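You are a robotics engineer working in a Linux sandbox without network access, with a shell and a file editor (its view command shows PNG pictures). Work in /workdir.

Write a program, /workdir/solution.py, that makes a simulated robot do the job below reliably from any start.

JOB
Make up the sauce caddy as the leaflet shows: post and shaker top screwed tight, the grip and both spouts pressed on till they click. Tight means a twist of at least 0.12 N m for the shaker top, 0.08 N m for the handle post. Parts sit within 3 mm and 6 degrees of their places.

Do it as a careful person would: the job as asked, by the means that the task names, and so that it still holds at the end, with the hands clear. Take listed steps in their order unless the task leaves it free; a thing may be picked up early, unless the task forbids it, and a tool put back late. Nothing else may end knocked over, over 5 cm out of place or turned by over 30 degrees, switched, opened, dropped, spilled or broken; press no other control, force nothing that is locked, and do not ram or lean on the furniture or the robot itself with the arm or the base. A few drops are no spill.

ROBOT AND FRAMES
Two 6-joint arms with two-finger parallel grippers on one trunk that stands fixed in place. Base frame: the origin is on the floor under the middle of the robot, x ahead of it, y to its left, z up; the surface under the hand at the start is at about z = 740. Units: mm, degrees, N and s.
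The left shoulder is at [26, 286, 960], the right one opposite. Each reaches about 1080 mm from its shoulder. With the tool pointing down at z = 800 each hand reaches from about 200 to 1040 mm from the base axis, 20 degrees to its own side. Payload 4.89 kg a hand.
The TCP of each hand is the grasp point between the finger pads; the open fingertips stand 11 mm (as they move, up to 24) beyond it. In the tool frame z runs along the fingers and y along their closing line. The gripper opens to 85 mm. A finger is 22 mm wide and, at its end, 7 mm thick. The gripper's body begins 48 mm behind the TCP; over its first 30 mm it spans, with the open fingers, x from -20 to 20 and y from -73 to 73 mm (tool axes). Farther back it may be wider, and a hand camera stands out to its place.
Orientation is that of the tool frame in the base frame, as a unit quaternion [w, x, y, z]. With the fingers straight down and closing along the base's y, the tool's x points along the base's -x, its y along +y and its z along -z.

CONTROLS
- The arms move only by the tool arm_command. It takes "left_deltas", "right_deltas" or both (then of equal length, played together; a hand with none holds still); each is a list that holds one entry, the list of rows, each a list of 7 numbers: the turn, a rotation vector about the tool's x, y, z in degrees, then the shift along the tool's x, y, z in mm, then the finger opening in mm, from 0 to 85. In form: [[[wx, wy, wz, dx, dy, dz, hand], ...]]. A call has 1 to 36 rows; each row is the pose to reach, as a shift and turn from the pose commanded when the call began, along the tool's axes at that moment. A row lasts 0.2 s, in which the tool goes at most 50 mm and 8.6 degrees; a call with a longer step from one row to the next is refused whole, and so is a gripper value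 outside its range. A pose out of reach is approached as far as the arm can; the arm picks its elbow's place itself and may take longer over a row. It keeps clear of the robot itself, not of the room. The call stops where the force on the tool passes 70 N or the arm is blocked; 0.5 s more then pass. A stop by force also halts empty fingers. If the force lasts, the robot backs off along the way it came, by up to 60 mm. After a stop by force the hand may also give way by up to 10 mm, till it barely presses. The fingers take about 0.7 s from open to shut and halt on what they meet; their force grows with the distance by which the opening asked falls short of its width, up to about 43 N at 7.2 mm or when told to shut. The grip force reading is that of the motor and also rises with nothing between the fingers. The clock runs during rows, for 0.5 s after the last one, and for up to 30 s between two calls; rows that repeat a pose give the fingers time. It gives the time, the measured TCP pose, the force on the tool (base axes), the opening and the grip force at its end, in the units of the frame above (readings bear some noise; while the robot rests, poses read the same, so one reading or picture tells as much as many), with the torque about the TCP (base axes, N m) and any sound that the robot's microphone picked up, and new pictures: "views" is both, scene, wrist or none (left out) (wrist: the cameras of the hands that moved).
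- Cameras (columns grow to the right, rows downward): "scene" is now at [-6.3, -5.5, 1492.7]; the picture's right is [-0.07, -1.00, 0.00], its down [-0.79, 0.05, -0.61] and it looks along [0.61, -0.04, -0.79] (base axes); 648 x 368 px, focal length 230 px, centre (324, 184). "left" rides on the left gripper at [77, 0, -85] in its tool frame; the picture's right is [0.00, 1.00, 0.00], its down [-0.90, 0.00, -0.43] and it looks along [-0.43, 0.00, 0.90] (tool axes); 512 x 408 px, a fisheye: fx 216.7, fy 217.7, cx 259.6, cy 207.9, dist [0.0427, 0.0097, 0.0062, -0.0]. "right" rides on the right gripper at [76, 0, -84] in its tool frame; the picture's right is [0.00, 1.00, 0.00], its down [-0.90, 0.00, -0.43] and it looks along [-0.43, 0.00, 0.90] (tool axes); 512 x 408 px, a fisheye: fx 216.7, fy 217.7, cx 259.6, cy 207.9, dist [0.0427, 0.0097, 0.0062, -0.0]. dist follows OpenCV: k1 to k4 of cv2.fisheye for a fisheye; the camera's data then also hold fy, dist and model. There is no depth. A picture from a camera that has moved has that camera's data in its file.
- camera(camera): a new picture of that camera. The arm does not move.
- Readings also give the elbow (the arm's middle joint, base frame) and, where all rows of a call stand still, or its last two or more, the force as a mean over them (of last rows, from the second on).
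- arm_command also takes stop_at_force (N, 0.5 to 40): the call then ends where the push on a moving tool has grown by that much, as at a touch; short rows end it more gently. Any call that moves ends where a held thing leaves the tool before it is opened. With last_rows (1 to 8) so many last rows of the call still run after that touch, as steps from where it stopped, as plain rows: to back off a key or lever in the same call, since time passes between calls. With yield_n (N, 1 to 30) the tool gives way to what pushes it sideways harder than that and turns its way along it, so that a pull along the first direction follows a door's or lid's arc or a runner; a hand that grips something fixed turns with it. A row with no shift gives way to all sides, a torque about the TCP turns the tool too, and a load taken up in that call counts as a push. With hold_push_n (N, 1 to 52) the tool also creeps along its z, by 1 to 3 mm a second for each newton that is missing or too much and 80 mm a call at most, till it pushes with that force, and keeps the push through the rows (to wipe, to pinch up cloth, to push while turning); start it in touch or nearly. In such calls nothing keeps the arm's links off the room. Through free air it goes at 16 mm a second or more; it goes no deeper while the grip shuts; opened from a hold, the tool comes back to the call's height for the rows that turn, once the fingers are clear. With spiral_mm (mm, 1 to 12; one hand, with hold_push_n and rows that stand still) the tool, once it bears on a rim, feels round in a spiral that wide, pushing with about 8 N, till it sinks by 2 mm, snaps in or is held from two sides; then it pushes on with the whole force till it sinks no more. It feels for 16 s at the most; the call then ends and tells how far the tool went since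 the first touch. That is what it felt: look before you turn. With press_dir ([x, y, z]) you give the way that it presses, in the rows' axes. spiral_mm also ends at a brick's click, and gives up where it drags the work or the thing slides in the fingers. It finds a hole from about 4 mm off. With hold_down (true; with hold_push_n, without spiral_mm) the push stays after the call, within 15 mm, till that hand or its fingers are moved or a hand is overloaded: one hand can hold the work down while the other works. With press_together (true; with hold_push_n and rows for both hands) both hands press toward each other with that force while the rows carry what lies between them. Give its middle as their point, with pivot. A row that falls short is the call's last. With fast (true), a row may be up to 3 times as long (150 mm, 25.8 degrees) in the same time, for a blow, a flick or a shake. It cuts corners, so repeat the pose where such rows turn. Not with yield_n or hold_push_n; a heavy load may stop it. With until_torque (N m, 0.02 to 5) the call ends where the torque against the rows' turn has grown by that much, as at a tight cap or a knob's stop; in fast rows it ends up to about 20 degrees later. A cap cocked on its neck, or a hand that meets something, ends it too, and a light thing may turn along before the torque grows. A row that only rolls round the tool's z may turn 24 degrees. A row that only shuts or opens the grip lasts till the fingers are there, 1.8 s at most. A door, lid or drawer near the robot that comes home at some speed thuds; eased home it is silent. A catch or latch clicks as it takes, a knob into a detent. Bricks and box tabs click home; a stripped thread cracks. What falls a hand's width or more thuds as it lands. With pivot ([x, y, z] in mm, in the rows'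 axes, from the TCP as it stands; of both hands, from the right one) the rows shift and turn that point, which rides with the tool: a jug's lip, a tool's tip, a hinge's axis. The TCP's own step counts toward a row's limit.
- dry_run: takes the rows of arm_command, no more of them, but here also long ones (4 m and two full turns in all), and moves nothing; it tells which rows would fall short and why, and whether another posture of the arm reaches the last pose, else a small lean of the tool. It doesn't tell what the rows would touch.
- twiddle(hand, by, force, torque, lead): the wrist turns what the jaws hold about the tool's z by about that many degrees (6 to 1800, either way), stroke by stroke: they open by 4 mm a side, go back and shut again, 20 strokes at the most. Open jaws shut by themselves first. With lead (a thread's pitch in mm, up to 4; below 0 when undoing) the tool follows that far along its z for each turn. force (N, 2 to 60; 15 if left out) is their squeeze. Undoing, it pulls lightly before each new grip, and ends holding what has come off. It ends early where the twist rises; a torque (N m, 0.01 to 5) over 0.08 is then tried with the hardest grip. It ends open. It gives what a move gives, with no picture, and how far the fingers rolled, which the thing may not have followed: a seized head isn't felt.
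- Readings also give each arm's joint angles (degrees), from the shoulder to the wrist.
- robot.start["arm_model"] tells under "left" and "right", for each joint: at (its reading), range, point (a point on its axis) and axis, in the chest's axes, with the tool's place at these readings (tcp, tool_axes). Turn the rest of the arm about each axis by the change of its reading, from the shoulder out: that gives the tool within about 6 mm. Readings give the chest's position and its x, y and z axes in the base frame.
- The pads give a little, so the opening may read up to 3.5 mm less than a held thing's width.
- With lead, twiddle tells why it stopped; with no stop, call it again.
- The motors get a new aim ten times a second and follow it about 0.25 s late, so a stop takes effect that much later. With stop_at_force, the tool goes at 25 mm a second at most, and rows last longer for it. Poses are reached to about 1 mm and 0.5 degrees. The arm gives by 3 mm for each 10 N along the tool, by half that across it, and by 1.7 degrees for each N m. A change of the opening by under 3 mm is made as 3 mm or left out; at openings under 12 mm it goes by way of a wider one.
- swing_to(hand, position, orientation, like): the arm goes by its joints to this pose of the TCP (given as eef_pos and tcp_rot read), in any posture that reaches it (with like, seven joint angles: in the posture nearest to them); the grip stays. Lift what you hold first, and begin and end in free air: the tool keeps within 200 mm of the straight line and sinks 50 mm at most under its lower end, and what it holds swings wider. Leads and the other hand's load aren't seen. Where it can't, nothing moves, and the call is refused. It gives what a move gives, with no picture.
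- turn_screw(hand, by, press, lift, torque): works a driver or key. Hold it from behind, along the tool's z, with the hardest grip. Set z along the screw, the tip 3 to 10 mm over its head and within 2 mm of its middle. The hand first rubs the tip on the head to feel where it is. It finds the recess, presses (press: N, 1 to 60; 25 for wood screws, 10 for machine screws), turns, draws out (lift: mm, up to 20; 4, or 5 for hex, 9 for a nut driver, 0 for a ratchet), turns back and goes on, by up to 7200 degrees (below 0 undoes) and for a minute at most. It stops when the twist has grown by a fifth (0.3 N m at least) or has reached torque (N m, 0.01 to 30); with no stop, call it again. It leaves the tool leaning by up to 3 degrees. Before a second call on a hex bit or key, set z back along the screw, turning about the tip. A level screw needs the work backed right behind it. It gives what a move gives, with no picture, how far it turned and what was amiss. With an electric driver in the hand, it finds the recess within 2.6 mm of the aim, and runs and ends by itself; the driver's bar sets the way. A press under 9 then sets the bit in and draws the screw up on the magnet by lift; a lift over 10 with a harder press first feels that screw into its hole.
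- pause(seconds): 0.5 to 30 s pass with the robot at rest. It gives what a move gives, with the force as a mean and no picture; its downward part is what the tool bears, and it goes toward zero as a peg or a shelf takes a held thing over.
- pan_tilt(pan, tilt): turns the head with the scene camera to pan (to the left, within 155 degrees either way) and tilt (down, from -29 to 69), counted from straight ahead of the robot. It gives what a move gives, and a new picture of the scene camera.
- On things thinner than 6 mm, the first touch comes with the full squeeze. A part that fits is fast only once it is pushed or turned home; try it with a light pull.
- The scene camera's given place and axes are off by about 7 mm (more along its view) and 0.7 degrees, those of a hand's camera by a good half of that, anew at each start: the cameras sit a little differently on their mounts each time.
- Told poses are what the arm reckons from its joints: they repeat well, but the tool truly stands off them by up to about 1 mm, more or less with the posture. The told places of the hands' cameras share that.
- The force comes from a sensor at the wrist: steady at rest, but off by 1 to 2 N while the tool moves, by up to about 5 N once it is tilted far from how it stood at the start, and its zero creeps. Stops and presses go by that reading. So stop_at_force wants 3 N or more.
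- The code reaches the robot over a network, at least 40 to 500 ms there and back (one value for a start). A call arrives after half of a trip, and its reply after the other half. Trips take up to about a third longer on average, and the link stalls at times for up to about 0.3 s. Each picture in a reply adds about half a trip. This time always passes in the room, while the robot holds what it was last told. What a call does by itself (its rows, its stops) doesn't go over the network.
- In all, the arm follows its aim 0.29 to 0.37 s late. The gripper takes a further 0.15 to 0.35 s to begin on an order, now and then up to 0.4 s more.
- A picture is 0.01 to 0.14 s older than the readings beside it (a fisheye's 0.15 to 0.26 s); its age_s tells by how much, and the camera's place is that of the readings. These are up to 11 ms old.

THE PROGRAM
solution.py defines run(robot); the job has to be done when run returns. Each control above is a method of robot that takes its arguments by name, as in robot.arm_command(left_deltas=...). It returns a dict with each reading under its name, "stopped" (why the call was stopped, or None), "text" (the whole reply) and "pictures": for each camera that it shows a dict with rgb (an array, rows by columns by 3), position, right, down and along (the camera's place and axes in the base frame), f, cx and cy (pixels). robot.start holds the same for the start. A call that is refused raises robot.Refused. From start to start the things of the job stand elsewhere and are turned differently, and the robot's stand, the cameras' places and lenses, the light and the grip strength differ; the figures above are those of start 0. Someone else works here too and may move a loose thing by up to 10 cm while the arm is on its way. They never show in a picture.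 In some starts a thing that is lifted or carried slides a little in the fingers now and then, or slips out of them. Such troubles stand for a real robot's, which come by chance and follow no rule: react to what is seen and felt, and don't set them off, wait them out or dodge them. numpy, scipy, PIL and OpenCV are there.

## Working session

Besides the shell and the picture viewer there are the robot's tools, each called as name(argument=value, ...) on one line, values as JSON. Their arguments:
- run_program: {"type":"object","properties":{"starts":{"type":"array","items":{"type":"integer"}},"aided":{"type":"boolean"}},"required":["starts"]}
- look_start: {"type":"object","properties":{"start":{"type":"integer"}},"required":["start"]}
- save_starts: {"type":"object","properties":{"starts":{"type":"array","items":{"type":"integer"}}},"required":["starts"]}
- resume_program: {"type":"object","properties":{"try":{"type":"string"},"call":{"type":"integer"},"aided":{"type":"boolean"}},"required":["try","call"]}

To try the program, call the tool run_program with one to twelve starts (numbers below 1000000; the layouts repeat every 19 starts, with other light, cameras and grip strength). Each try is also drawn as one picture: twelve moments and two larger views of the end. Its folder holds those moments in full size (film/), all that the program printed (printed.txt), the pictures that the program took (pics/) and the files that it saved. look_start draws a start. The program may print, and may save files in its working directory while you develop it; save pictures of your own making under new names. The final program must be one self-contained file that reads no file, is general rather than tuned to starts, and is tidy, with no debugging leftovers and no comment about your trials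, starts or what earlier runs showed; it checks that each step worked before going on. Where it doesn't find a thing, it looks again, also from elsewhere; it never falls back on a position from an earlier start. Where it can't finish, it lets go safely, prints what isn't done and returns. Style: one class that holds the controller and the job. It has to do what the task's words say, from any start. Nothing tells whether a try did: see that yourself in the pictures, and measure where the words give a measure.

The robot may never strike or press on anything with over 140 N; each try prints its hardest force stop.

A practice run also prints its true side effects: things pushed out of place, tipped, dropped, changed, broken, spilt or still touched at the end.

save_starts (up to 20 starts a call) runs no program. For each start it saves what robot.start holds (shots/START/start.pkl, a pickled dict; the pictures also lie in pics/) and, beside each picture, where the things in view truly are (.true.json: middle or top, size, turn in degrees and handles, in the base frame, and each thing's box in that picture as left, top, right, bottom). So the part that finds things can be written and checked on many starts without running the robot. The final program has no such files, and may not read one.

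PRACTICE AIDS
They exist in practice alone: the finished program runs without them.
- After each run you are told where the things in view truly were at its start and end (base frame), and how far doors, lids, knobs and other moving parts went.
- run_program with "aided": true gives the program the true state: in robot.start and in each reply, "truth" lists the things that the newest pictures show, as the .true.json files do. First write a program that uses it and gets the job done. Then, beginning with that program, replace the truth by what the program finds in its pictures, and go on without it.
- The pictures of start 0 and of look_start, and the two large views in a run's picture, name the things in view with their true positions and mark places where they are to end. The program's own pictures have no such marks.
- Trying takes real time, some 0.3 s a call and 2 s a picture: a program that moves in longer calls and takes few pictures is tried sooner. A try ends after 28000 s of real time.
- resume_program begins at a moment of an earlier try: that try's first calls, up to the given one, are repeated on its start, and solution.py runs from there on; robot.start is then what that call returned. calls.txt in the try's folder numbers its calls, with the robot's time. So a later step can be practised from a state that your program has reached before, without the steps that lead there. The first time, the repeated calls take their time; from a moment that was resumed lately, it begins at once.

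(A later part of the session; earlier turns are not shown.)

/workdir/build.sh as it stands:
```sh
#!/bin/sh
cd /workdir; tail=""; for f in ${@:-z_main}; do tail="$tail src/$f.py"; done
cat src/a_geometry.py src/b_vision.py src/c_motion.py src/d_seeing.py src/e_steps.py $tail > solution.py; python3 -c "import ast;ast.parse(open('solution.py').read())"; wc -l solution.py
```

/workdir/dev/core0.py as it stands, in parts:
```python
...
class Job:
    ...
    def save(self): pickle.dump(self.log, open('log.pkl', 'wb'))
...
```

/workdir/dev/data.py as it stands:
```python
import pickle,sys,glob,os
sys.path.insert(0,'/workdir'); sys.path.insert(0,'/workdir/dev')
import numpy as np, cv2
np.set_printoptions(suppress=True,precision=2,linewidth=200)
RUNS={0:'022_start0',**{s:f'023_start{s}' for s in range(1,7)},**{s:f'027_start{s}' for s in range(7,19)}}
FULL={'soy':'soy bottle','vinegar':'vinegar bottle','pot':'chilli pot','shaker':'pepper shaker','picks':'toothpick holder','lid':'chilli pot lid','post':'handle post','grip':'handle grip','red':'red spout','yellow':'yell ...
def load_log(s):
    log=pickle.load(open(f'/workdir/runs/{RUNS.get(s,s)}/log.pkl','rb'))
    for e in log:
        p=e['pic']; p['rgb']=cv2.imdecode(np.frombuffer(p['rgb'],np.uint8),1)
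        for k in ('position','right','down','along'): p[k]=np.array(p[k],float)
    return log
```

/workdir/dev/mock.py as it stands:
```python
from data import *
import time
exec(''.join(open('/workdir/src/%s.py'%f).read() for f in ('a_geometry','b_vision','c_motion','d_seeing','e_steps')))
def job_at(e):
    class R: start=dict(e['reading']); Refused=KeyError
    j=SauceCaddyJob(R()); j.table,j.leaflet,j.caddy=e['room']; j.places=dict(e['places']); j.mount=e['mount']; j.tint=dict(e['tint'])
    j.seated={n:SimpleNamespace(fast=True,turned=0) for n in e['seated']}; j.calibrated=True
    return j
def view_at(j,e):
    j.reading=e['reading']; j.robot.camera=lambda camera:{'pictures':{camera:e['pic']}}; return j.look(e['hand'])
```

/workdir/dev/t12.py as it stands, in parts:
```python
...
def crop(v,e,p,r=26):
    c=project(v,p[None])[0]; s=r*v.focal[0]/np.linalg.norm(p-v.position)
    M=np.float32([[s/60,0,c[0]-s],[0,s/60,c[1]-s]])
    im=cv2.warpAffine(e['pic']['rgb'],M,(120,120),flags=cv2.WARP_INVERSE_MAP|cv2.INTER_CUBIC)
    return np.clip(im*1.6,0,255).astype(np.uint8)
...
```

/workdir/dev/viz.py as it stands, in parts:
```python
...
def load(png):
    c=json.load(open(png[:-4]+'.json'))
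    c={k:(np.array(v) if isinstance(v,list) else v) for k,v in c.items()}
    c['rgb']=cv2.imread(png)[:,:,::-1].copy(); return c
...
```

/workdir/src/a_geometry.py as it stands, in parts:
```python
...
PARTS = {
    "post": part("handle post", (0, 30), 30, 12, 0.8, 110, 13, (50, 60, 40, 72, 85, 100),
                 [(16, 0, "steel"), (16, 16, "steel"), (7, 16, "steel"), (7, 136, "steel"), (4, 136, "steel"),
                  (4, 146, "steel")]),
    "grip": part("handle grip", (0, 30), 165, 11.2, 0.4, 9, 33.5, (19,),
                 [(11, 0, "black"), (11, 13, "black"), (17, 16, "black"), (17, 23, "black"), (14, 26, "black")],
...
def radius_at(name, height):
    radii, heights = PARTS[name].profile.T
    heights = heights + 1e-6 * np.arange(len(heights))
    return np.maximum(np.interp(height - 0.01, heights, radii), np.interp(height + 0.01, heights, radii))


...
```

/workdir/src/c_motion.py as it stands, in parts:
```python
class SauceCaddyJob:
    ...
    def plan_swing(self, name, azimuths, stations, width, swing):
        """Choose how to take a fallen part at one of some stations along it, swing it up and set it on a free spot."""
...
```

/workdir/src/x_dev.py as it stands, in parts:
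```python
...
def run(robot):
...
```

```bash
cd /workdir/dev; cat > t20.py <<'E'
from mock import *
from multiprocessing import Pool
def one(run):
    L=pickle.load(open(f'/workdir/runs/{run}/log.pkl','rb')); out=[]; rng=np.random.default_rng(len(L))
    for name in ('top','grip'):
        e=next((e for e in L if e['tag']=='fetch '+name),None)
        if e is None: continue
        j=job_at(e); o=j.places[name][0]; spec=PARTS[name]
        j.places[name]=(o+Z*spec.height,-Z); r=[]
        for swing in (90,115,125,130):
            p=j.plan_swing(name,np.arange(-180,180,30),spec.waist,2*radius_at(name,spec.waist[0]),swing)
            r.append('%5.1f (%3.0f>%3.0f)'%(p.merit,p.pick[4],p.put[4]) if p else ' none')
        out.append('%s %s %s'%(run[-2:],name,' '.join(r)))
    return out
with Pool(2) as p: print('\n'.join(sum(p.map(one,sorted(os.path.basename(d) for d in glob.glob('../runs/038*'))[:7],1),[])))
E
OMP_NUM_THREADS=1 python3 t20.py
```

```text
45 top  none  none  none  none
45 grip  31.7 (-57> 33) -17.3 (-57> 58)  none  none
49 top  33.4 ( 35>-55)  -8.8 ( 42>-73)  none  none
49 grip  32.0 ( 42>-48)  -6.3 ( 42>-73)  none  none
50 top  33.0 (-57> 33)  none  none  none
50 grip  30.1 (-45> 45)  none  none  none
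51 top  32.8 (-45> 45)  none  none  none
51 grip  31.1 ( 35>-55)  -5.7 ( 42>-73)  none  none
52 top  33.2 (-45> 45) -19.6 ( 42>-73)  none  none
52 grip  32.6 ( 35>-55)  none  none  none
53 top  33.4 ( 35>-55)  none  none  none
53 grip  30.7 ( 25>-65)  none  none  none
54 top  33.0 (-45> 45)  -7.5 ( 42>-73)  none  none
54 grip  33.4 (-57> 33) -16.9 (-57> 58)  none  none
```

```bash
cd /workdir; ./build.sh; python3 -m pyflakes solution.py 2>&1 | head; awk 'length>120' solution.py | wc -l; grep -n "stands_upright\|truth\|open(\|pickle" solution.py; cp solution.py dev/solution_046.py; rm -rf dev/src_046_backup; cp -r src dev/src_046_backup; tail -5 solution.py
```

```text
1516 solution.py
python3.13: No module named pyflakes
0
        print("Not done: %s." % left if left else "The caddy is made up.")


def run(robot):
    SauceCaddyJob(robot).run()
```

run_program(starts=[110,111,112,113,114,115,116,117,118,119])

```text
start 110: the program ran to its end; ended at 1129 s after 567 calls; force stops 0; side effects: none; picture: runs/046_start110/film.png
truly, at the start (base frame, mm): wooden caddy middle [687.0, -67.0, 761.0], turned -2.0 degrees; soy bottle middle [773.0, -281.0, 794.0], turned 154.0 degrees; vinegar bottle middle [688.0, -327.0, 799.0], turned -4.0 degrees; chilli pot middle [770.0, 67.0, 766.0], turned -139.0 degrees; pepper shaker middle [782.0, 212.0, 776.0], turned -85.0 degrees; toothpick holder middle [659.0, 118.0, 776.0], turned -42.0 degrees; chilli pot lid middle [779.0, -186.0, 754.0], turned 45.0 degrees; handle post middle [603.0, -196.0, 751.0], turned 171.0 degrees; handle grip middle [628.0, 50.0, 753.0], turned -86.0 degrees; red spout middle [540.0, -116.0, 756.0], turned -135.0 degrees; yellow spout middle [547.0, 46.0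, 756.0], turned -22.0 degrees; shaker top middle [699.0, 188.0, 749.0], turned 155.0 degrees; clay lid middle [745.0, -513.0, 754.0], turned -90.0 degrees; tea strainer middle [745.0, -600.0, 765.0], turned -90.0 degrees; tea tray middle [560.0, -655.0, 747.0], turned 0.0 degrees; clay cup middle [745.0, -686.0, 765.0], turned -90.0 degrees
truly, at the end (base frame, mm): wooden caddy middle [687.0, -67.0, 761.0], turned -2.0 degrees; soy bottle middle [621.0, -34.0, 804.0], turned 64.0 degrees; vinegar bottle middle [756.0, -39.0, 809.0], turned -94.0 degrees; chilli pot middle [617.0, -94.0, 776.0], turned 12.0 degrees; pepper shaker middle [685.0, -98.0, 786.0], turned -42.0 degrees; toothpick holder middle [754.0, -101.0, 786.0], turned -13.0 degrees; chilli pot lid middle [617.0, -94.0, 809.0], turned 14.0 degrees; handle post middle [688.0, -37.0, 843.0], turned -28.0 degrees; handle grip middle [688.0, -37.0, 918.0], turned 178.0 degrees; red spout middle [621.0, -34.0, 865.0], turned 174.0 degrees; yellow spout middle [756.0, -39.0, 875.0], turned -113.0 degrees; shaker top middle [685.0, -98.0, 823.0], turned 15.0 degrees; tea tray middle [560.0, -655.0, 747.0], turned 0.0 degrees; clay lid middle [745.0, -513.0, 754.0], turned -90.0 degrees; tea strainer middle [745.0, -600.0, 765.0], turned -90.0 degrees
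truly, parts that move: light switch rocker turns from -7 (shut) to 7 (open) degrees: 7 at the start, 7 to 7 on the way, 7 at the end; door lever turns from 0 (shut) to 40 (open) degrees: -0 at the start, -0 to -0 on the way, -0 at the end
The caddy is made up.

start 111: the program ran to its end; ended at 850 s after 527 calls; force stops 0; side effects: none; picture: runs/046_start111/film.png
truly, at the start (base frame, mm): wooden caddy middle [687.0, -75.0, 761.0], turned -90.0 degrees; soy bottle middle [665.0, -254.0, 794.0], turned -48.0 degrees; vinegar bottle middle [783.0, -292.0, 799.0], turned -4.0 degrees; chilli pot middle [512.0, 62.0, 766.0], turned 92.0 degrees; pepper shaker middle [698.0, 109.0, 776.0], turned -89.0 degrees; toothpick holder middle [590.0, 89.0, 776.0], turned 100.0 degrees; chilli pot lid middle [866.0, -302.0, 754.0], turned 73.0 degrees; handle post middle [687.0, -383.0, 751.0], turned 34.0 degrees; handle grip middle [595.0, -391.0, 753.0], turned -95.0 degrees; red spout middle [515.0, -194.0, 756.0], turned 166.0 degrees; yellow spout middle [526.0, -136.0, 756.0], turned -53.0 degrees; shaker top middle [548.0, 161.0, 749.0], turned -84.0 degrees; caddy leaflet middle [852.0, -29.0, 883.0], turned -88.0 degrees; clay lid middle [695.0, -513.0, 754.0], turned -90.0 degrees; light switch rocker middle [936.0, 100.0, 1243.0], turned to 7.0 degrees (shut -7.0, open 7.0)
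truly, at the end (base frame, mm): wooden caddy middle [688.0, -75.0, 761.0], turned -90.0 degrees; soy bottle middle [718.0, -7.0, 804.0], turned 164.0 degrees; vinegar bottle middle [717.0, -144.0, 809.0], turned -139.0 degrees; chilli pot middle [659.0, -7.0, 776.0], turned -8.0 degrees; pepper shaker middle [659.0, -75.0, 786.0], turned -95.0 degrees; toothpick holder middle [658.0, -143.0, 786.0], turned 39.0 degrees; chilli pot lid middle [658.0, -7.0, 809.0], turned 13.0 degrees; handle post middle [718.0, -76.0, 843.0], turned 154.0 degrees; handle grip middle [718.0, -76.0, 918.0], turned 171.0 degrees; red spout middle [718.0, -7.0, 865.0], turned -16.0 degrees; yellow spout middle [717.0, -144.0, 875.0], turned 172.0 degrees; shaker top middle [659.0, -75.0, 823.0], turned -89.0 degrees; tea tray middle [510.0, -655.0, 747.0], turned 0.0 degrees; tea strainer middle [695.0, -600.0, 765.0], turned -90.0 degrees; clay lid middle [695.0, -513.0, 754.0], turned -90.0 degrees; clay cup middle [695.0, -686.0, 765.0], turned -90.0 degrees
truly, parts that move: light switch rocker turns from -7 (shut) to 7 (open) degrees: 7 at the start, 7 to 7 on the way, 7 at the end; door lever turns from 0 (shut) to 40 (open) degrees: -0 at the start, -0 to -0 on the way, -0 at the end
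The caddy is made up.

start 112: the program ran to its end; ended at 1651 s after 983 calls; force stops 0; side effects: none; picture: runs/046_start112/film.png
truly, at the start (base frame, mm): wooden caddy middle [641.0, -78.0, 761.0], turned 3.0 degrees; soy bottle middle [533.0, 51.0, 794.0], turned -166.0 degrees; vinegar bottle middle [880.0, -123.0, 799.0], turned 163.0 degrees; chilli pot middle [576.0, 235.0, 766.0], turned -162.0 degrees; pepper shaker middle [684.0, 345.0, 776.0], turned -41.0 degrees; toothpick holder middle [567.0, 298.0, 776.0], turned 97.0 degrees; chilli pot lid middle [765.0, -230.0, 754.0], turned -108.0 degrees; handle post middle [489.0, -223.0, 746.0], turned -60.0 degrees; handle grip middle [656.0, 233.0, 753.0], turned -5.0 degrees; red spout middle [663.0, -223.0, 756.0], turned 73.0 degrees; yellow spout middle [500.0, 312.0, 756.0], turned 133.0 degrees; shaker top middle [576.0, 402.0, 749.0], turned -78.0 degrees; tea strainer middle [695.0, -450.0, 765.0], turned -90.0 degrees; clay lid middle [695.0, -363.0, 754.0], turned -90.0 degrees; clay cup middle [695.0, -536.0, 765.0], turned -90.0 degrees; tea tray middle [510.0, -505.0, 747.0], turned 0.0 degrees
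truly, at the end (base frame, mm): wooden caddy middle [641.0, -77.0, 761.0], turned 4.0 degrees; soy bottle middle [573.0, -50.0, 804.0], turned 105.0 degrees; vinegar bottle middle [707.0, -43.0, 809.0], turned 133.0 degrees; chilli pot middle [576.0, -110.0, 776.0], turned 31.0 degrees; pepper shaker middle [644.0, -107.0, 786.0], turned 22.0 degrees; toothpick holder middle [711.0, -102.0, 786.0], turned 99.0 degrees; chilli pot lid middle [576.0, -110.0, 809.0], turned -139.0 degrees; handle post middle [639.0, -47.0, 843.0], turned -179.0 degrees; handle grip middle [639.0, -47.0, 918.0], turned 31.0 degrees; red spout middle [573.0, -50.0, 865.0], turned -165.0 degrees; yellow spout middle [707.0, -43.0, 875.0], turned 166.0 degrees; shaker top middle [644.0, -107.0, 823.0], turned 75.0 degrees; tea tray middle [510.0, -505.0, 747.0], turned 0.0 degrees; tea strainer middle [695.0, -450.0, 765.0], turned -90.0 degrees; clay cup middle [695.0, -536.0, 765.0], turned -90.0 degrees; clay lid middle [695.0, -363.0, 754.0], turned -90.0 degrees
truly, parts that move: door lever turns from 0 (shut) to 40 (open) degrees: -0 at the start, -0 to -0 on the way, -0 at the end
Setback: the handle post is not where it was.
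Setback: the handle post is not where it was.
Setback: the handle grip slipped out of the fingers.
Setback: the red spout is not where it was.
Setback: the yellow spout slipped out of the fingers.
The caddy is made up.

start 113: the program ran to its end; ended at 900 s after 533 calls; force stops 0; side effects: none; picture: runs/046_start113/film.png
truly, at the start (base frame, mm): wooden caddy middle [716.0, -11.0, 761.0], turned -98.0 degrees; soy bottle middle [940.0, -321.0, 794.0], turned 145.0 degrees; vinegar bottle middle [705.0, -207.0, 799.0], turned -77.0 degrees; chilli pot middle [667.0, 206.0, 766.0], turned 18.0 degrees; pepper shaker middle [777.0, 149.0, 776.0], turned 80.0 degrees; toothpick holder middle [541.0, 184.0, 776.0], turned 29.0 degrees; chilli pot lid middle [651.0, -279.0, 754.0], turned 3.0 degrees; handle post middle [859.0, -200.0, 751.0], turned 168.0 degrees; handle grip middle [567.0, -186.0, 753.0], turned -72.0 degrees; red spout middle [598.0, -71.0, 756.0], turned 70.0 degrees; yellow spout middle [786.0, 205.0, 756.0], turned 58.0 degrees; shaker top middle [567.0, -8.0, 749.0], turned -58.0 degrees; clay lid middle [745.0, -463.0, 754.0], turned -90.0 degrees; tea strainer middle [745.0, -550.0, 765.0], turned -90.0 degrees; tea tray middle [560.0, -605.0, 747.0], turned 0.0 degrees; caddy leaflet middle [915.0, 75.0, 883.0], turned -90.0 degrees
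truly, at the end (base frame, mm): wooden caddy middle [717.0, -11.0, 761.0], turned -97.0 degrees; soy bottle middle [756.0, 54.0, 804.0], turned 99.0 degrees; vinegar bottle middle [737.0, -81.0, 809.0], turned -122.0 degrees; chilli pot middle [696.0, 60.0, 776.0], turned -117.0 degrees; pepper shaker middle [688.0, -7.0, 786.0], turned -41.0 degrees; toothpick holder middle [679.0, -74.0, 786.0], turned -31.0 degrees; chilli pot lid middle [697.0, 60.0, 809.0], turned -87.0 degrees; handle post middle [747.0, -14.0, 843.0], turned -155.0 degrees; handle grip middle [747.0, -14.0, 918.0], turned -161.0 degrees; red spout middle [756.0, 54.0, 865.0], turned 26.0 degrees; yellow spout middle [737.0, -81.0, 875.0], turned -7.0 degrees; shaker top middle [688.0, -7.0, 823.0], turned -75.0 degrees; tea tray middle [560.0, -605.0, 747.0], turned 0.0 degrees; tea strainer middle [745.0, -550.0, 765.0], turned -90.0 degrees; clay lid middle [745.0, -463.0, 754.0], turned -90.0 degrees
truly, parts that move: light switch rocker turns from -7 (shut) to 7 (open) degrees: 7 at the start, 7 to 7 on the way, 7 at the end; door lever turns from 0 (shut) to 40 (open) degrees: -0 at the start, -0 to -0 on the way, -0 at the end
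The caddy is made up.

start 114: the program ran to its end; ended at 963 s after 528 calls; force stops 0; side effects: none; picture: runs/046_start114/film.png
truly, at the start (base frame, mm): wooden caddy middle [530.0, -10.0, 761.0], turned -90.0 degrees; soy bottle middle [741.0, -281.0, 794.0], turned -55.0 degrees; vinegar bottle middle [633.0, -261.0, 799.0], turned 88.0 degrees; chilli pot middle [384.0, 34.0, 766.0], turned -115.0 degrees; pepper shaker middle [565.0, 235.0, 776.0], turned 20.0 degrees; toothpick holder middle [425.0, 200.0, 776.0], turned 49.0 degrees; chilli pot lid middle [457.0, -292.0, 754.0], turned -19.0 degrees; handle post middle [566.0, -269.0, 751.0], turned 98.0 degrees; handle grip middle [390.0, -135.0, 753.0], turned -117.0 degrees; red spout middle [409.0, -205.0, 756.0], turned 28.0 degrees; yellow spout middle [342.0, -40.0, 756.0], turned -79.0 degrees; shaker top middle [495.0, 226.0, 749.0], turned -170.0 degrees; caddy leaflet middle [712.0, 63.0, 883.0], turned -88.0 degrees; clay lid middle [545.0, -463.0, 754.0], turned -90.0 degrees; tea strainer middle [545.0, -550.0, 765.0], turned -90.0 degrees; clay cup middle [545.0, -636.0, 765.0], turned -90.0 degrees
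truly, at the end (base frame, mm): wooden caddy middle [531.0, -11.0, 761.0], turned -90.0 degrees; soy bottle middle [560.0, 57.0, 804.0], turned -85.0 degrees; vinegar bottle middle [562.0, -78.0, 809.0], turned -47.0 degrees; chilli pot middle [500.0, 57.0, 776.0], turned 124.0 degrees; pepper shaker middle [501.0, -10.0, 786.0], turned -167.0 degrees; toothpick holder middle [501.0, -78.0, 786.0], turned -12.0 degrees; chilli pot lid middle [500.0, 57.0, 809.0], turned -108.0 degrees; handle post middle [561.0, -11.0, 843.0], turned -28.0 degrees; handle grip middle [561.0, -11.0, 918.0], turned 153.0 degrees; red spout middle [561.0, 57.0, 865.0], turned -18.0 degrees; yellow spout middle [562.0, -78.0, 875.0], turned -138.0 degrees; shaker top middle [501.0, -10.0, 823.0], turned -116.0 degrees; tea strainer middle [545.0, -550.0, 765.0], turned -90.0 degrees; tea tray middle [360.0, -605.0, 747.0], turned 0.0 degrees; clay lid middle [545.0, -463.0, 754.0], turned -90.0 degrees; clay cup middle [545.0, -636.0, 765.0], turned -90.0 degrees
truly, parts that move: door lever turns from 0 (shut) to 40 (open) degrees: -0 at the start, -0 to -0 on the way, -0 at the end
The caddy is made up.

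start 115: the program ran to its end; ended at 916 s after 558 calls; force stops 0; side effects: none; picture: runs/046_start115/film.png
truly, at the start (base frame, mm): wooden caddy middle [593.0, -119.0, 761.0], turned -89.0 degrees; soy bottle middle [759.0, -380.0, 794.0], turned 110.0 degrees; vinegar bottle middle [563.0, -360.0, 799.0], turned -168.0 degrees; chilli pot middle [580.0, 54.0, 766.0], turned 121.0 degrees; pepper shaker middle [624.0, 154.0, 776.0], turned -142.0 degrees; toothpick holder middle [493.0, 18.0, 776.0], turned -85.0 degrees; chilli pot lid middle [435.0, -411.0, 754.0], turned 103.0 degrees; handle post middle [430.0, -273.0, 751.0], turned -98.0 degrees; handle grip middle [412.0, -49.0, 753.0], turned 53.0 degrees; red spout middle [353.0, -361.0, 756.0], turned 40.0 degrees; yellow spout middle [419.0, 85.0, 756.0], turned 175.0 degrees; shaker top middle [445.0, -157.0, 749.0], turned 71.0 degrees; caddy leaflet middle [758.0, -70.0, 883.0], turned -88.0 degrees; clay lid middle [595.0, -563.0, 754.0], turned -90.0 degrees; tea strainer middle [595.0, -650.0, 765.0], turned -90.0 degrees; tea tray middle [410.0, -705.0, 747.0], turned 0.0 degrees
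truly, at the end (base frame, mm): wooden caddy middle [595.0, -119.0, 761.0], turned -90.0 degrees; soy bottle middle [624.0, -51.0, 804.0], turned -22.0 degrees; vinegar bottle middle [626.0, -186.0, 809.0], turned 57.0 degrees; chilli pot middle [564.0, -52.0, 776.0], turned 0.0 degrees; pepper shaker middle [564.0, -120.0, 786.0], turned -126.0 degrees; toothpick holder middle [565.0, -188.0, 786.0], turned -146.0 degrees; chilli pot lid middle [565.0, -52.0, 809.0], turned 13.0 degrees; handle post middle [625.0, -119.0, 843.0], turned 81.0 degrees; handle grip middle [625.0, -119.0, 918.0], turned -46.0 degrees; red spout middle [624.0, -51.0, 865.0], turned 35.0 degrees; yellow spout middle [626.0, -186.0, 875.0], turned 40.0 degrees; shaker top middle [564.0, -120.0, 823.0], turned -88.0 degrees; clay lid middle [595.0, -563.0, 754.0], turned -90.0 degrees; tea tray middle [410.0, -705.0, 747.0], turned 0.0 degrees; tea strainer middle [595.0, -650.0, 765.0], turned -90.0 degrees; clay cup middle [595.0, -736.0, 765.0], turned -90.0 degrees
truly, parts that move: door lever turns from 0 (shut) to 40 (open) degrees: -0 at the start, -0 to -0 on the way, -0 at the end
The caddy is made up.

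start 116: the program ran to its end; ended at 1026 s after 704 calls; force stops 0; side effects: none; picture: runs/046_start116/film.png
truly, at the start (base frame, mm): wooden caddy middle [707.0, 1.0, 761.0], turned -93.0 degrees; soy bottle middle [619.0, -231.0, 794.0], turned -81.0 degrees; vinegar bottle middle [720.0, -202.0, 799.0], turned 83.0 degrees; chilli pot middle [660.0, 229.0, 766.0], turned 64.0 degrees; pepper shaker middle [626.0, 155.0, 776.0], turned -111.0 degrees; toothpick holder middle [487.0, 72.0, 776.0], turned -75.0 degrees; chilli pot lid middle [494.0, -278.0, 754.0], turned 126.0 degrees; handle post middle [701.0, -360.0, 751.0], turned 123.0 degrees; handle grip middle [598.0, -330.0, 753.0], turned -147.0 degrees; red spout middle [781.0, -217.0, 756.0], turned 143.0 degrees; yellow spout middle [588.0, 226.0, 756.0], turned -141.0 degrees; shaker top middle [569.0, -15.0, 749.0], turned -158.0 degrees; clay lid middle [695.0, -463.0, 754.0], turned -90.0 degrees; tea strainer middle [695.0, -550.0, 765.0], turned -90.0 degrees; caddy leaflet middle [866.0, 45.0, 883.0], turned -90.0 degrees; clay cup middle [695.0, -636.0, 765.0], turned -90.0 degrees
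truly, at the end (base frame, mm): wooden caddy middle [708.0, 1.0, 761.0], turned -92.0 degrees; soy bottle middle [740.0, 68.0, 804.0], turned -126.0 degrees; vinegar bottle middle [735.0, -67.0, 809.0], turned 37.0 degrees; chilli pot middle [681.0, 71.0, 776.0], turned -73.0 degrees; pepper shaker middle [679.0, 4.0, 786.0], turned -50.0 degrees; toothpick holder middle [674.0, -65.0, 786.0], turned -139.0 degrees; chilli pot lid middle [680.0, 72.0, 809.0], turned 36.0 degrees; handle post middle [738.0, 0.0, 843.0], turned 131.0 degrees; handle grip middle [738.0, 0.0, 918.0], turned 135.0 degrees; red spout middle [740.0, 68.0, 865.0], turned 83.0 degrees; yellow spout middle [735.0, -67.0, 875.0], turned -81.0 degrees; shaker top middle [679.0, 4.0, 823.0], turned 87.0 degrees; tea tray middle [510.0, -605.0, 747.0], turned 0.0 degrees; tea strainer middle [695.0, -550.0, 765.0], turned -90.0 degrees; clay lid middle [695.0, -463.0, 754.0], turned -90.0 degrees; clay cup middle [695.0, -636.0, 765.0], turned -90.0 degrees
truly, parts that move: door lever turns from 0 (shut) to 40 (open) degrees: -0 at the start, -0 to -0 on the way, -0 at the end
Setback: the chilli pot slipped out of the fingers.
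Setback: the pepper shaker slipped out of the fingers.
The caddy is made up.

start 117: the program ran to its end; ended at 848 s after 529 calls; force stops 0; side effects: none; picture: runs/046_start117/film.png
truly, at the start (base frame, mm): wooden caddy middle [697.0, -31.0, 761.0], turned -90.0 degrees; soy bottle middle [557.0, -279.0, 794.0], turned 17.0 degrees; vinegar bottle middle [803.0, -285.0, 799.0], turned 134.0 degrees; chilli pot middle [602.0, 200.0, 766.0], turned 133.0 degrees; pepper shaker middle [714.0, 249.0, 776.0], turned 146.0 degrees; toothpick holder middle [559.0, 20.0, 776.0], turned 144.0 degrees; chilli pot lid middle [627.0, -293.0, 754.0], turned -175.0 degrees; handle post middle [621.0, -202.0, 751.0], turned 180.0 degrees; handle grip middle [521.0, -111.0, 753.0], turned 115.0 degrees; red spout middle [727.0, -231.0, 756.0], turned 89.0 degrees; yellow spout middle [541.0, 82.0, 756.0], turned 179.0 degrees; shaker top middle [686.0, 162.0, 749.0], turned -141.0 degrees; caddy leaflet middle [865.0, 62.0, 883.0], turned -91.0 degrees; light switch rocker middle [936.0, 150.0, 1243.0], turned to 7.0 degrees (shut -7.0, open 7.0); door lever middle [976.0, 511.0, 1021.0], turned to -0.0 degrees (shut 0.0, open 40.0); clay lid middle [695.0, -463.0, 754.0], turned -90.0 degrees
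truly, at the end (base frame, mm): wooden caddy middle [697.0, -32.0, 761.0], turned -90.0 degrees; soy bottle middle [727.0, 36.0, 804.0], turned -123.0 degrees; vinegar bottle middle [727.0, -76.0, 811.0], turned 8.0 degrees; chilli pot middle [602.0, 200.0, 766.0], turned 133.0 degrees; pepper shaker middle [714.0, 249.0, 776.0], turned 146.0 degrees; toothpick holder middle [559.0, 20.0, 776.0], turned 144.0 degrees; chilli pot lid middle [627.0, -293.0, 754.0], turned -175.0 degrees; handle post middle [727.0, -32.0, 843.0], turned 44.0 degrees; handle grip middle [727.0, -31.0, 918.0], turned 25.0 degrees; red spout middle [727.0, -231.0, 756.0], turned 89.0 degrees; yellow spout middle [541.0, 82.0, 756.0], turned 179.0 degrees; shaker top middle [686.0, 162.0, 749.0], turned -141.0 degrees; tea tray middle [510.0, -605.0, 747.0], turned 0.0 degrees; tea strainer middle [695.0, -550.0, 765.0], turned -90.0 degrees; clay lid middle [695.0, -463.0, 754.0], turned -90.0 degrees; clay cup middle [695.0, -636.0, 765.0], turned -90.0 degrees
truly, parts that move: light switch rocker turns from -7 (shut) to 7 (open) degrees: 7 at the start, 7 to 7 on the way, 7 at the end; door lever turns from 0 (shut) to 40 (open) degrees: -0 at the start, -0 to -0 on the way, -0 at the end
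Setback: the vinegar bottle slipped out of the fingers.
Setback: not in sight: vinegar bottle.
Setback: not in sight: vinegar bottle.
Setback: not in sight: vinegar bottle.
Setback: not in sight: vinegar bottle.
Setback: not in sight: vinegar bottle.
Not done: vinegar bottle, red spout, yellow spout, chilli pot, pepper shaker, toothpick holder, shaker top, chilli pot lid.

start 118: the program ran to its end; ended at 1074 s after 660 calls; force stops 0; side effects: none; picture: runs/046_start118/film.png
truly, at the start (base frame, mm): wooden caddy middle [603.0, 58.0, 761.0], turned -87.0 degrees; soy bottle middle [487.0, -166.0, 794.0], turned -164.0 degrees; vinegar bottle middle [809.0, -318.0, 799.0], turned 45.0 degrees; chilli pot middle [565.0, 341.0, 766.0], turned 111.0 degrees; pepper shaker middle [454.0, 152.0, 776.0], turned -84.0 degrees; toothpick holder middle [553.0, 207.0, 776.0], turned 162.0 degrees; chilli pot lid middle [487.0, -264.0, 754.0], turned 162.0 degrees; handle post middle [589.0, -149.0, 751.0], turned 113.0 degrees; handle grip middle [589.0, -284.0, 753.0], turned -112.0 degrees; red spout middle [644.0, -285.0, 756.0], turned 177.0 degrees; yellow spout middle [634.0, 287.0, 756.0], turned -120.0 degrees; shaker top middle [453.0, 249.0, 749.0], turned -159.0 degrees; clay lid middle [645.0, -413.0, 754.0], turned -90.0 degrees; tea strainer middle [645.0, -500.0, 765.0], turned -90.0 degrees; caddy leaflet middle [803.0, 12.0, 883.0], turned -85.0 degrees; light switch rocker middle [886.0, 200.0, 1243.0], turned to 7.0 degrees (shut -7.0, open 7.0)
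truly, at the end (base frame, mm): wooden caddy middle [602.0, 58.0, 761.0], turned -88.0 degrees; soy bottle middle [630.0, 126.0, 804.0], turned 58.0 degrees; vinegar bottle middle [634.0, -9.0, 809.0], turned -90.0 degrees; chilli pot middle [568.0, 124.0, 776.0], turned -5.0 degrees; pepper shaker middle [572.0, 57.0, 786.0], turned -137.0 degrees; toothpick holder middle [573.0, -12.0, 786.0], turned 72.0 degrees; chilli pot lid middle [569.0, 124.0, 809.0], turned 73.0 degrees; handle post middle [632.0, 59.0, 843.0], turned -30.0 degrees; handle grip middle [632.0, 59.0, 918.0], turned -162.0 degrees; red spout middle [630.0, 126.0, 865.0], turned 39.0 degrees; yellow spout middle [634.0, -9.0, 875.0], turned 54.0 degrees; shaker top middle [572.0, 57.0, 823.0], turned 27.0 degrees; tea tray middle [460.0, -555.0, 747.0], turned 0.0 degrees; tea strainer middle [645.0, -500.0, 765.0], turned -90.0 degrees; clay cup middle [645.0, -586.0, 765.0], turned -90.0 degrees; clay lid middle [645.0, -413.0, 754.0], turned -90.0 degrees
truly, parts that move: light switch rocker turns from -7 (shut) to 7 (open) degrees: 7 at the start, 7 to 7 on the way, 7 at the end; door lever turns from 0 (shut) to 40 (open) degrees: -0 at the start, -0 to -0 on the way, -0 at the end
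Setback: the yellow spout is not where it was.
The caddy is made up.

start 119: the program ran to its end; ended at 1119 s after 661 calls; force stops 0; side effects: none; picture: runs/046_start119/film.png
truly, at the start (base frame, mm): wooden caddy middle [730.0, -44.0, 761.0], turned -109.0 degrees; soy bottle middle [708.0, -379.0, 794.0], turned -60.0 degrees; vinegar bottle middle [613.0, -387.0, 799.0], turned 167.0 degrees; chilli pot middle [759.0, 230.0, 766.0], turned 49.0 degrees; pepper shaker middle [681.0, 196.0, 776.0], turned -53.0 degrees; toothpick holder middle [726.0, -283.0, 776.0], turned -66.0 degrees; chilli pot lid middle [647.0, -299.0, 754.0], turned 87.0 degrees; handle post middle [575.0, -207.0, 751.0], turned 179.0 degrees; handle grip middle [584.0, 73.0, 753.0], turned -35.0 degrees; red spout middle [816.0, -310.0, 756.0], turned 82.0 degrees; yellow spout middle [587.0, -122.0, 756.0], turned 115.0 degrees; shaker top middle [766.0, 138.0, 749.0], turned 16.0 degrees; clay lid middle [745.0, -513.0, 754.0], turned -90.0 degrees; caddy leaflet middle [922.0, 14.0, 883.0], turned -89.0 degrees; tea tray middle [560.0, -655.0, 747.0], turned 0.0 degrees; tea strainer middle [745.0, -600.0, 765.0], turned -90.0 degrees
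truly, at the end (base frame, mm): wooden caddy middle [731.0, -47.0, 761.0], turned -109.0 degrees; soy bottle middle [783.0, 7.0, 804.0], turned -120.0 degrees; vinegar bottle middle [737.0, -121.0, 809.0], turned 109.0 degrees; chilli pot middle [725.0, 27.0, 776.0], turned -102.0 degrees; pepper shaker middle [704.0, -36.0, 786.0], turned 48.0 degrees; toothpick holder middle [681.0, -102.0, 786.0], turned -138.0 degrees; chilli pot lid middle [724.0, 28.0, 809.0], turned -19.0 degrees; handle post middle [760.0, -56.0, 843.0], turned 35.0 degrees; handle grip middle [760.0, -56.0, 918.0], turned -125.0 degrees; red spout middle [783.0, 7.0, 865.0], turned 21.0 degrees; yellow spout middle [737.0, -121.0, 875.0], turned 55.0 degrees; shaker top middle [704.0, -36.0, 823.0], turned -152.0 degrees; tea tray middle [560.0, -655.0, 747.0], turned 0.0 degrees; clay lid middle [745.0, -513.0, 754.0], turned -90.0 degrees; tea strainer middle [745.0, -600.0, 765.0], turned -90.0 degrees
truly, parts that move: light switch rocker turns from -7 (shut) to 7 (open) degrees: 7 at the start, 7 to 7 on the way, 7 at the end; door lever turns from 0 (shut) to 40 (open) degrees: -0 at the start, -0 to -0 on the way, -0 at the end
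Setback: the handle post slipped out of the fingers.
Setback: the shaker top is not where it was.
The caddy is made up.
```

```bash
cd /workdir; cmp solution.py dev/solution_046.py && echo same; ls runs | tail -15; cat runs/046_start117/printed.txt | tail -40; wc -l solution.py
```

```text
same
045_start76
045_start77
045_start78
045_start79
045_start80
046_start110
046_start111
046_start112
046_start113
046_start114
046_start115
046_start116
046_start117
046_start118
046_start119
Setback: the vinegar bottle slipped out of the fingers.
Setback: not in sight: vinegar bottle.
Setback: not in sight: vinegar bottle.
Setback: not in sight: vinegar bottle.
Setback: not in sight: vinegar bottle.
Setback: not in sight: vinegar bottle.
Not done: vinegar bottle, red spout, yellow spout, chilli pot, pepper shaker, toothpick holder, shaker top, chilli pot lid.
1516 solution.py
```

View /workdir/runs/046_start117/film.png

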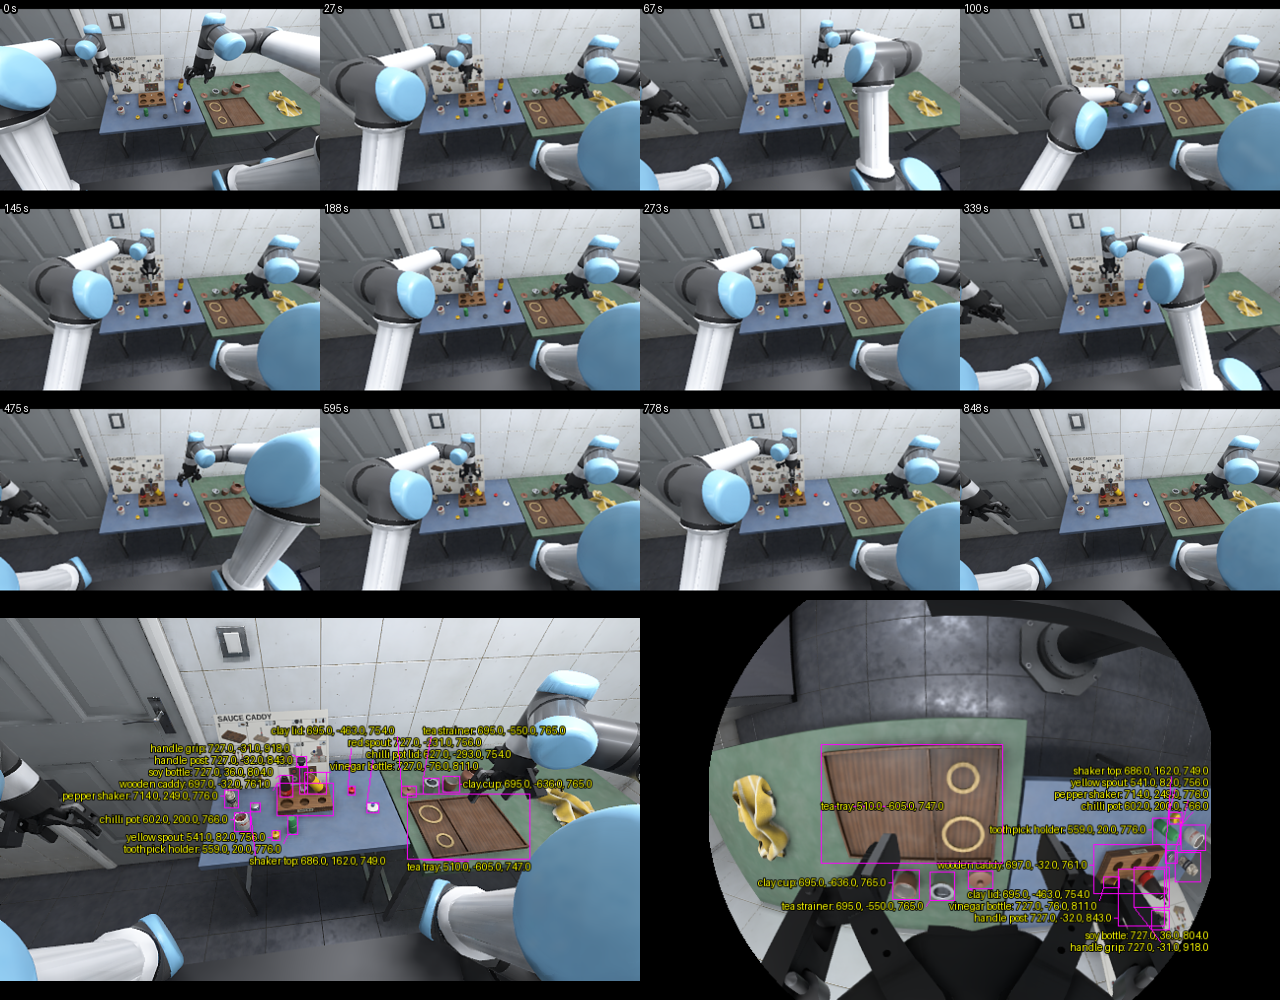

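```bash
cd /workdir; ls runs/046_start117/pics | tail -12; ls runs/046_start117/film; ls runs/046_start118/film; ls runs/046_start118/pics | tail -5; for s in 110 111 112 113 114 115 116 118 119; do echo "== $s"; cat runs/046_start$s/printed.txt; done
```

```text
557_right.json
557_right.png
560_right.json
560_right.png
564_right.json
564_right.png
567_right.json
567_right.png
572_left.json
572_left.png
575_left.json
575_left.png
00_0s.png
01_27s.png
02_67s.png
03_100s.png
04_145s.png
05_188s.png
06_273s.png
07_339s.png
08_475s.png
09_595s.png
10_778s.png
11_848s.png
00_0s.png
01_42s.png
02_92s.png
03_130s.png
04_185s.png
05_272s.png
06_337s.png
07_465s.png
08_638s.png
09_788s.png
10_922s.png
11_1074s.png
707_right.png
710_right.json
710_right.png
713_right.json
713_right.png
== 110
The caddy is made up.
== 111
The caddy is made up.
== 112
Setback: the handle post is not where it was.
Setback: the handle post is not where it was.
Setback: the handle grip slipped out of the fingers.
Setback: the red spout is not where it was.
Setback: the yellow spout slipped out of the fingers.
The caddy is made up.
== 113
The caddy is made up.
== 114
The caddy is made up.
== 115
The caddy is made up.
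== 116
Setback: the chilli pot slipped out of the fingers.
Setback: the pepper shaker slipped out of the fingers.
The caddy is made up.
== 118
Setback: the yellow spout is not where it was.
The caddy is made up.
== 119
Setback: the handle post slipped out of the fingers.
Setback: the shaker top is not where it was.
The caddy is made up.
```

View /workdir/runs/046_start118/film.png

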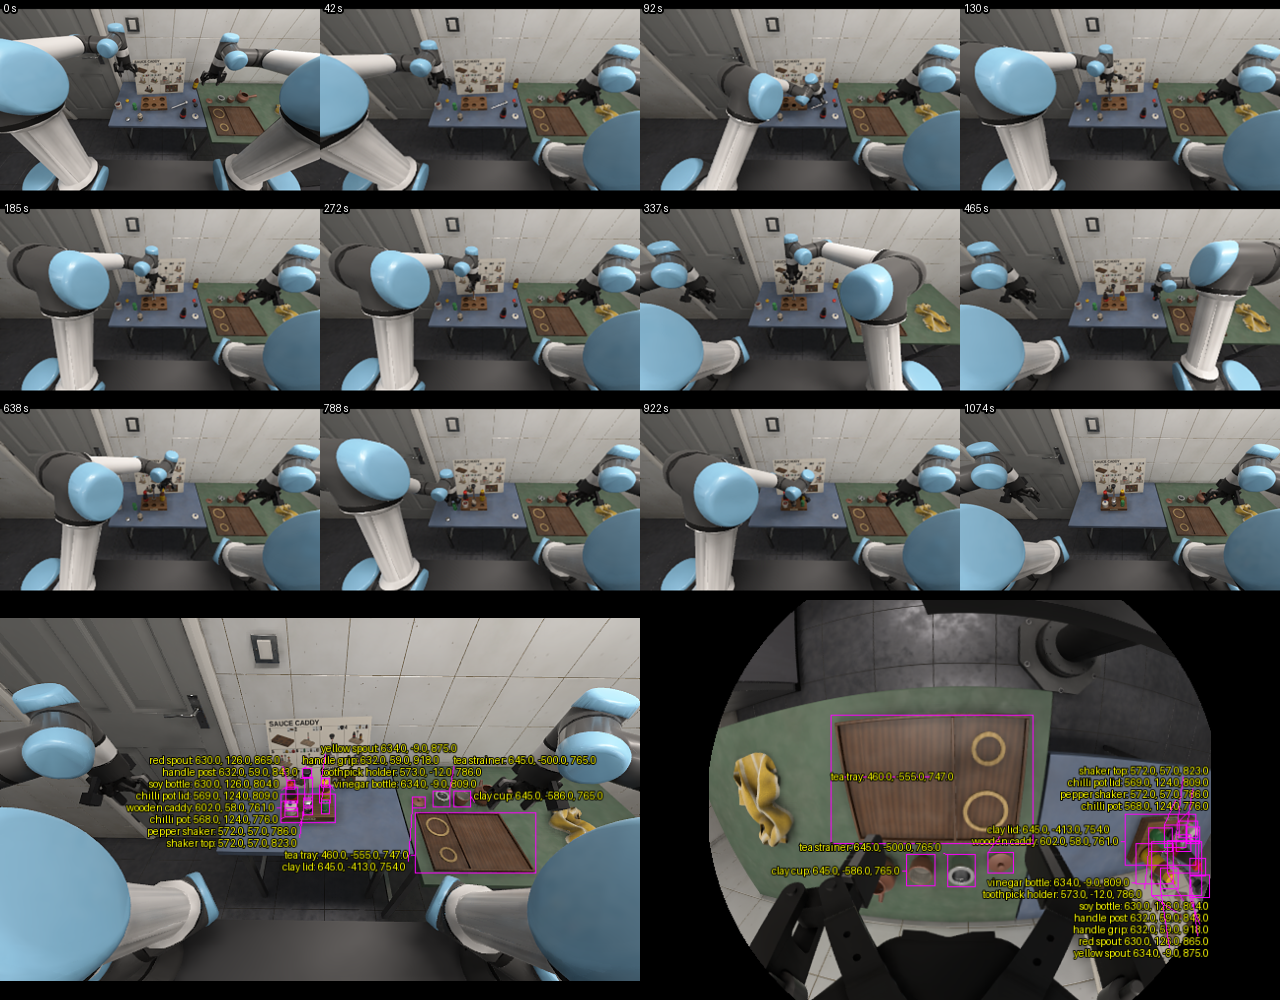

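```bash
cd /workdir; python3 - <<'E'
from PIL import Image
import glob
fs=sorted(glob.glob('runs/046_start117/pics/*.png'))[-14:]
print(fs)
ims=[Image.open(f).convert('RGB') for f in fs[::3][:4]]
e=Image.open('runs/046_start117/film/11_848s.png').convert('RGB')
print(e.size)
s=e.size[0]/648
c=e.crop((int(260*s),int(115*s),int(360*s),int(210*s))).resize((512,486),Image.LANCZOS)
W=Image.new('RGB',(1536,900))
for i,m in enumerate(ims): W.paste(m,((i%2)*512,(i//2)*408))
W.paste(c,(1024,0))
W.save('dev/fail117.png')
E
grep -n -i -E "debug|trial|start [0-9]|open\(|pickle|truth" solution.py | head
```

```text
['runs/046_start117/pics/530_left.png', 'runs/046_start117/pics/533_left.png', 'runs/046_start117/pics/536_left.png', 'runs/046_start117/pics/539_left.png', 'runs/046_start117/pics/545_right.png', 'runs/046_start117/pics/548_right.png', 'runs/046_start117/pics/551_right.png', 'runs/046_start117/pics/554_right.png', 'runs/046_start117/pics/557_right.png', 'runs/046_start117/pics/560_right.png', 'runs/046_start117/pics/564_right.png', 'runs/046_start117/pics/567_right.png', 'runs/046_start117/pics/572_left.png', 'runs/046_start117/pics/575_left.png']
(640, 400)
```

View /workdir/dev/fail117.png

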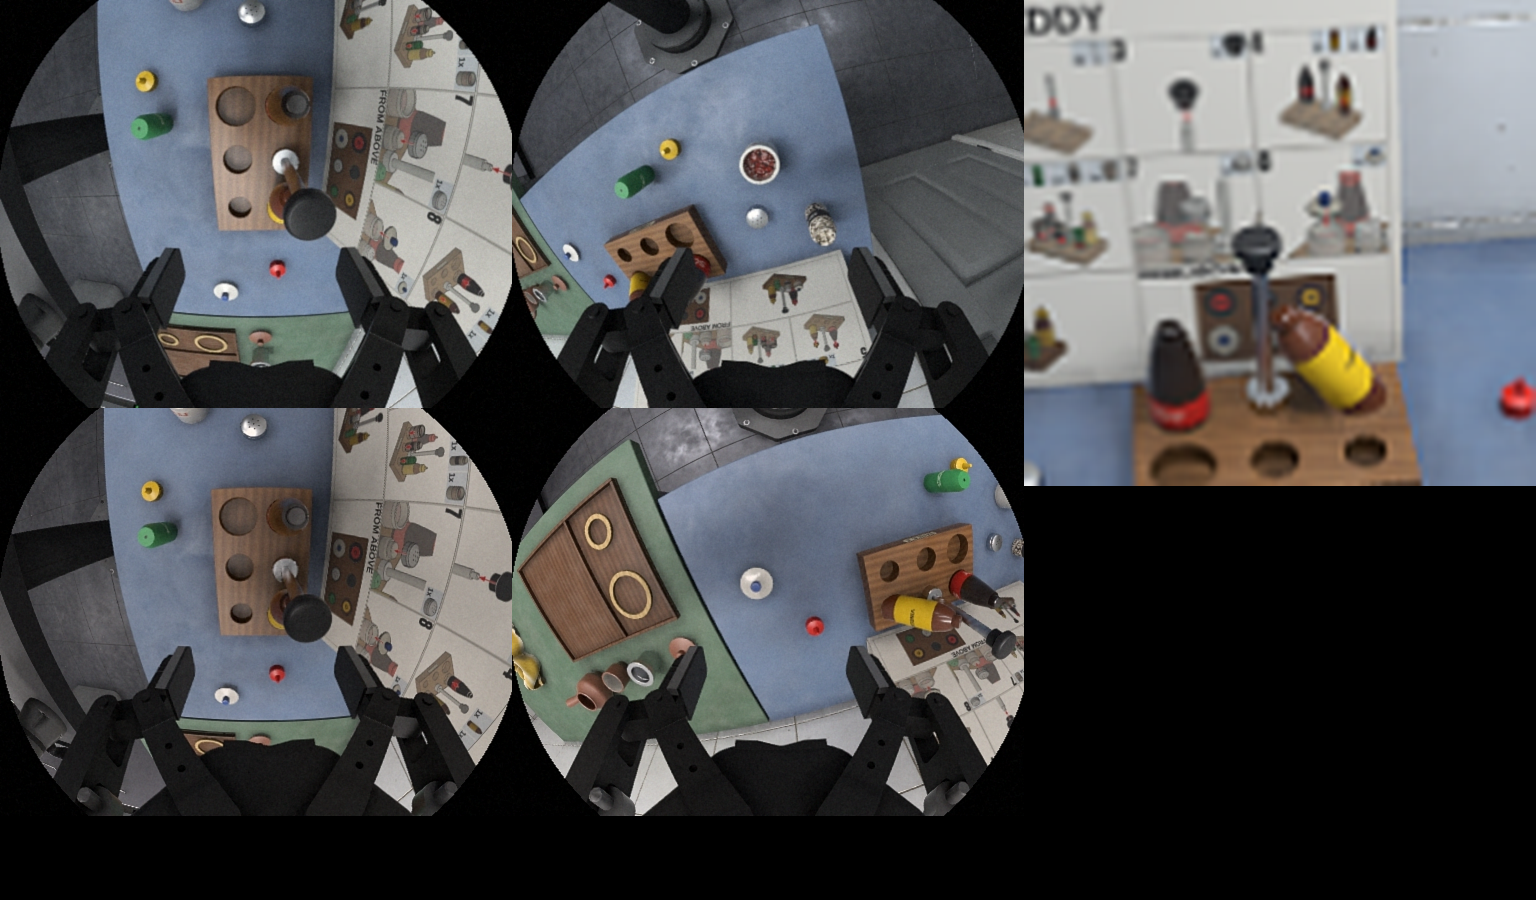

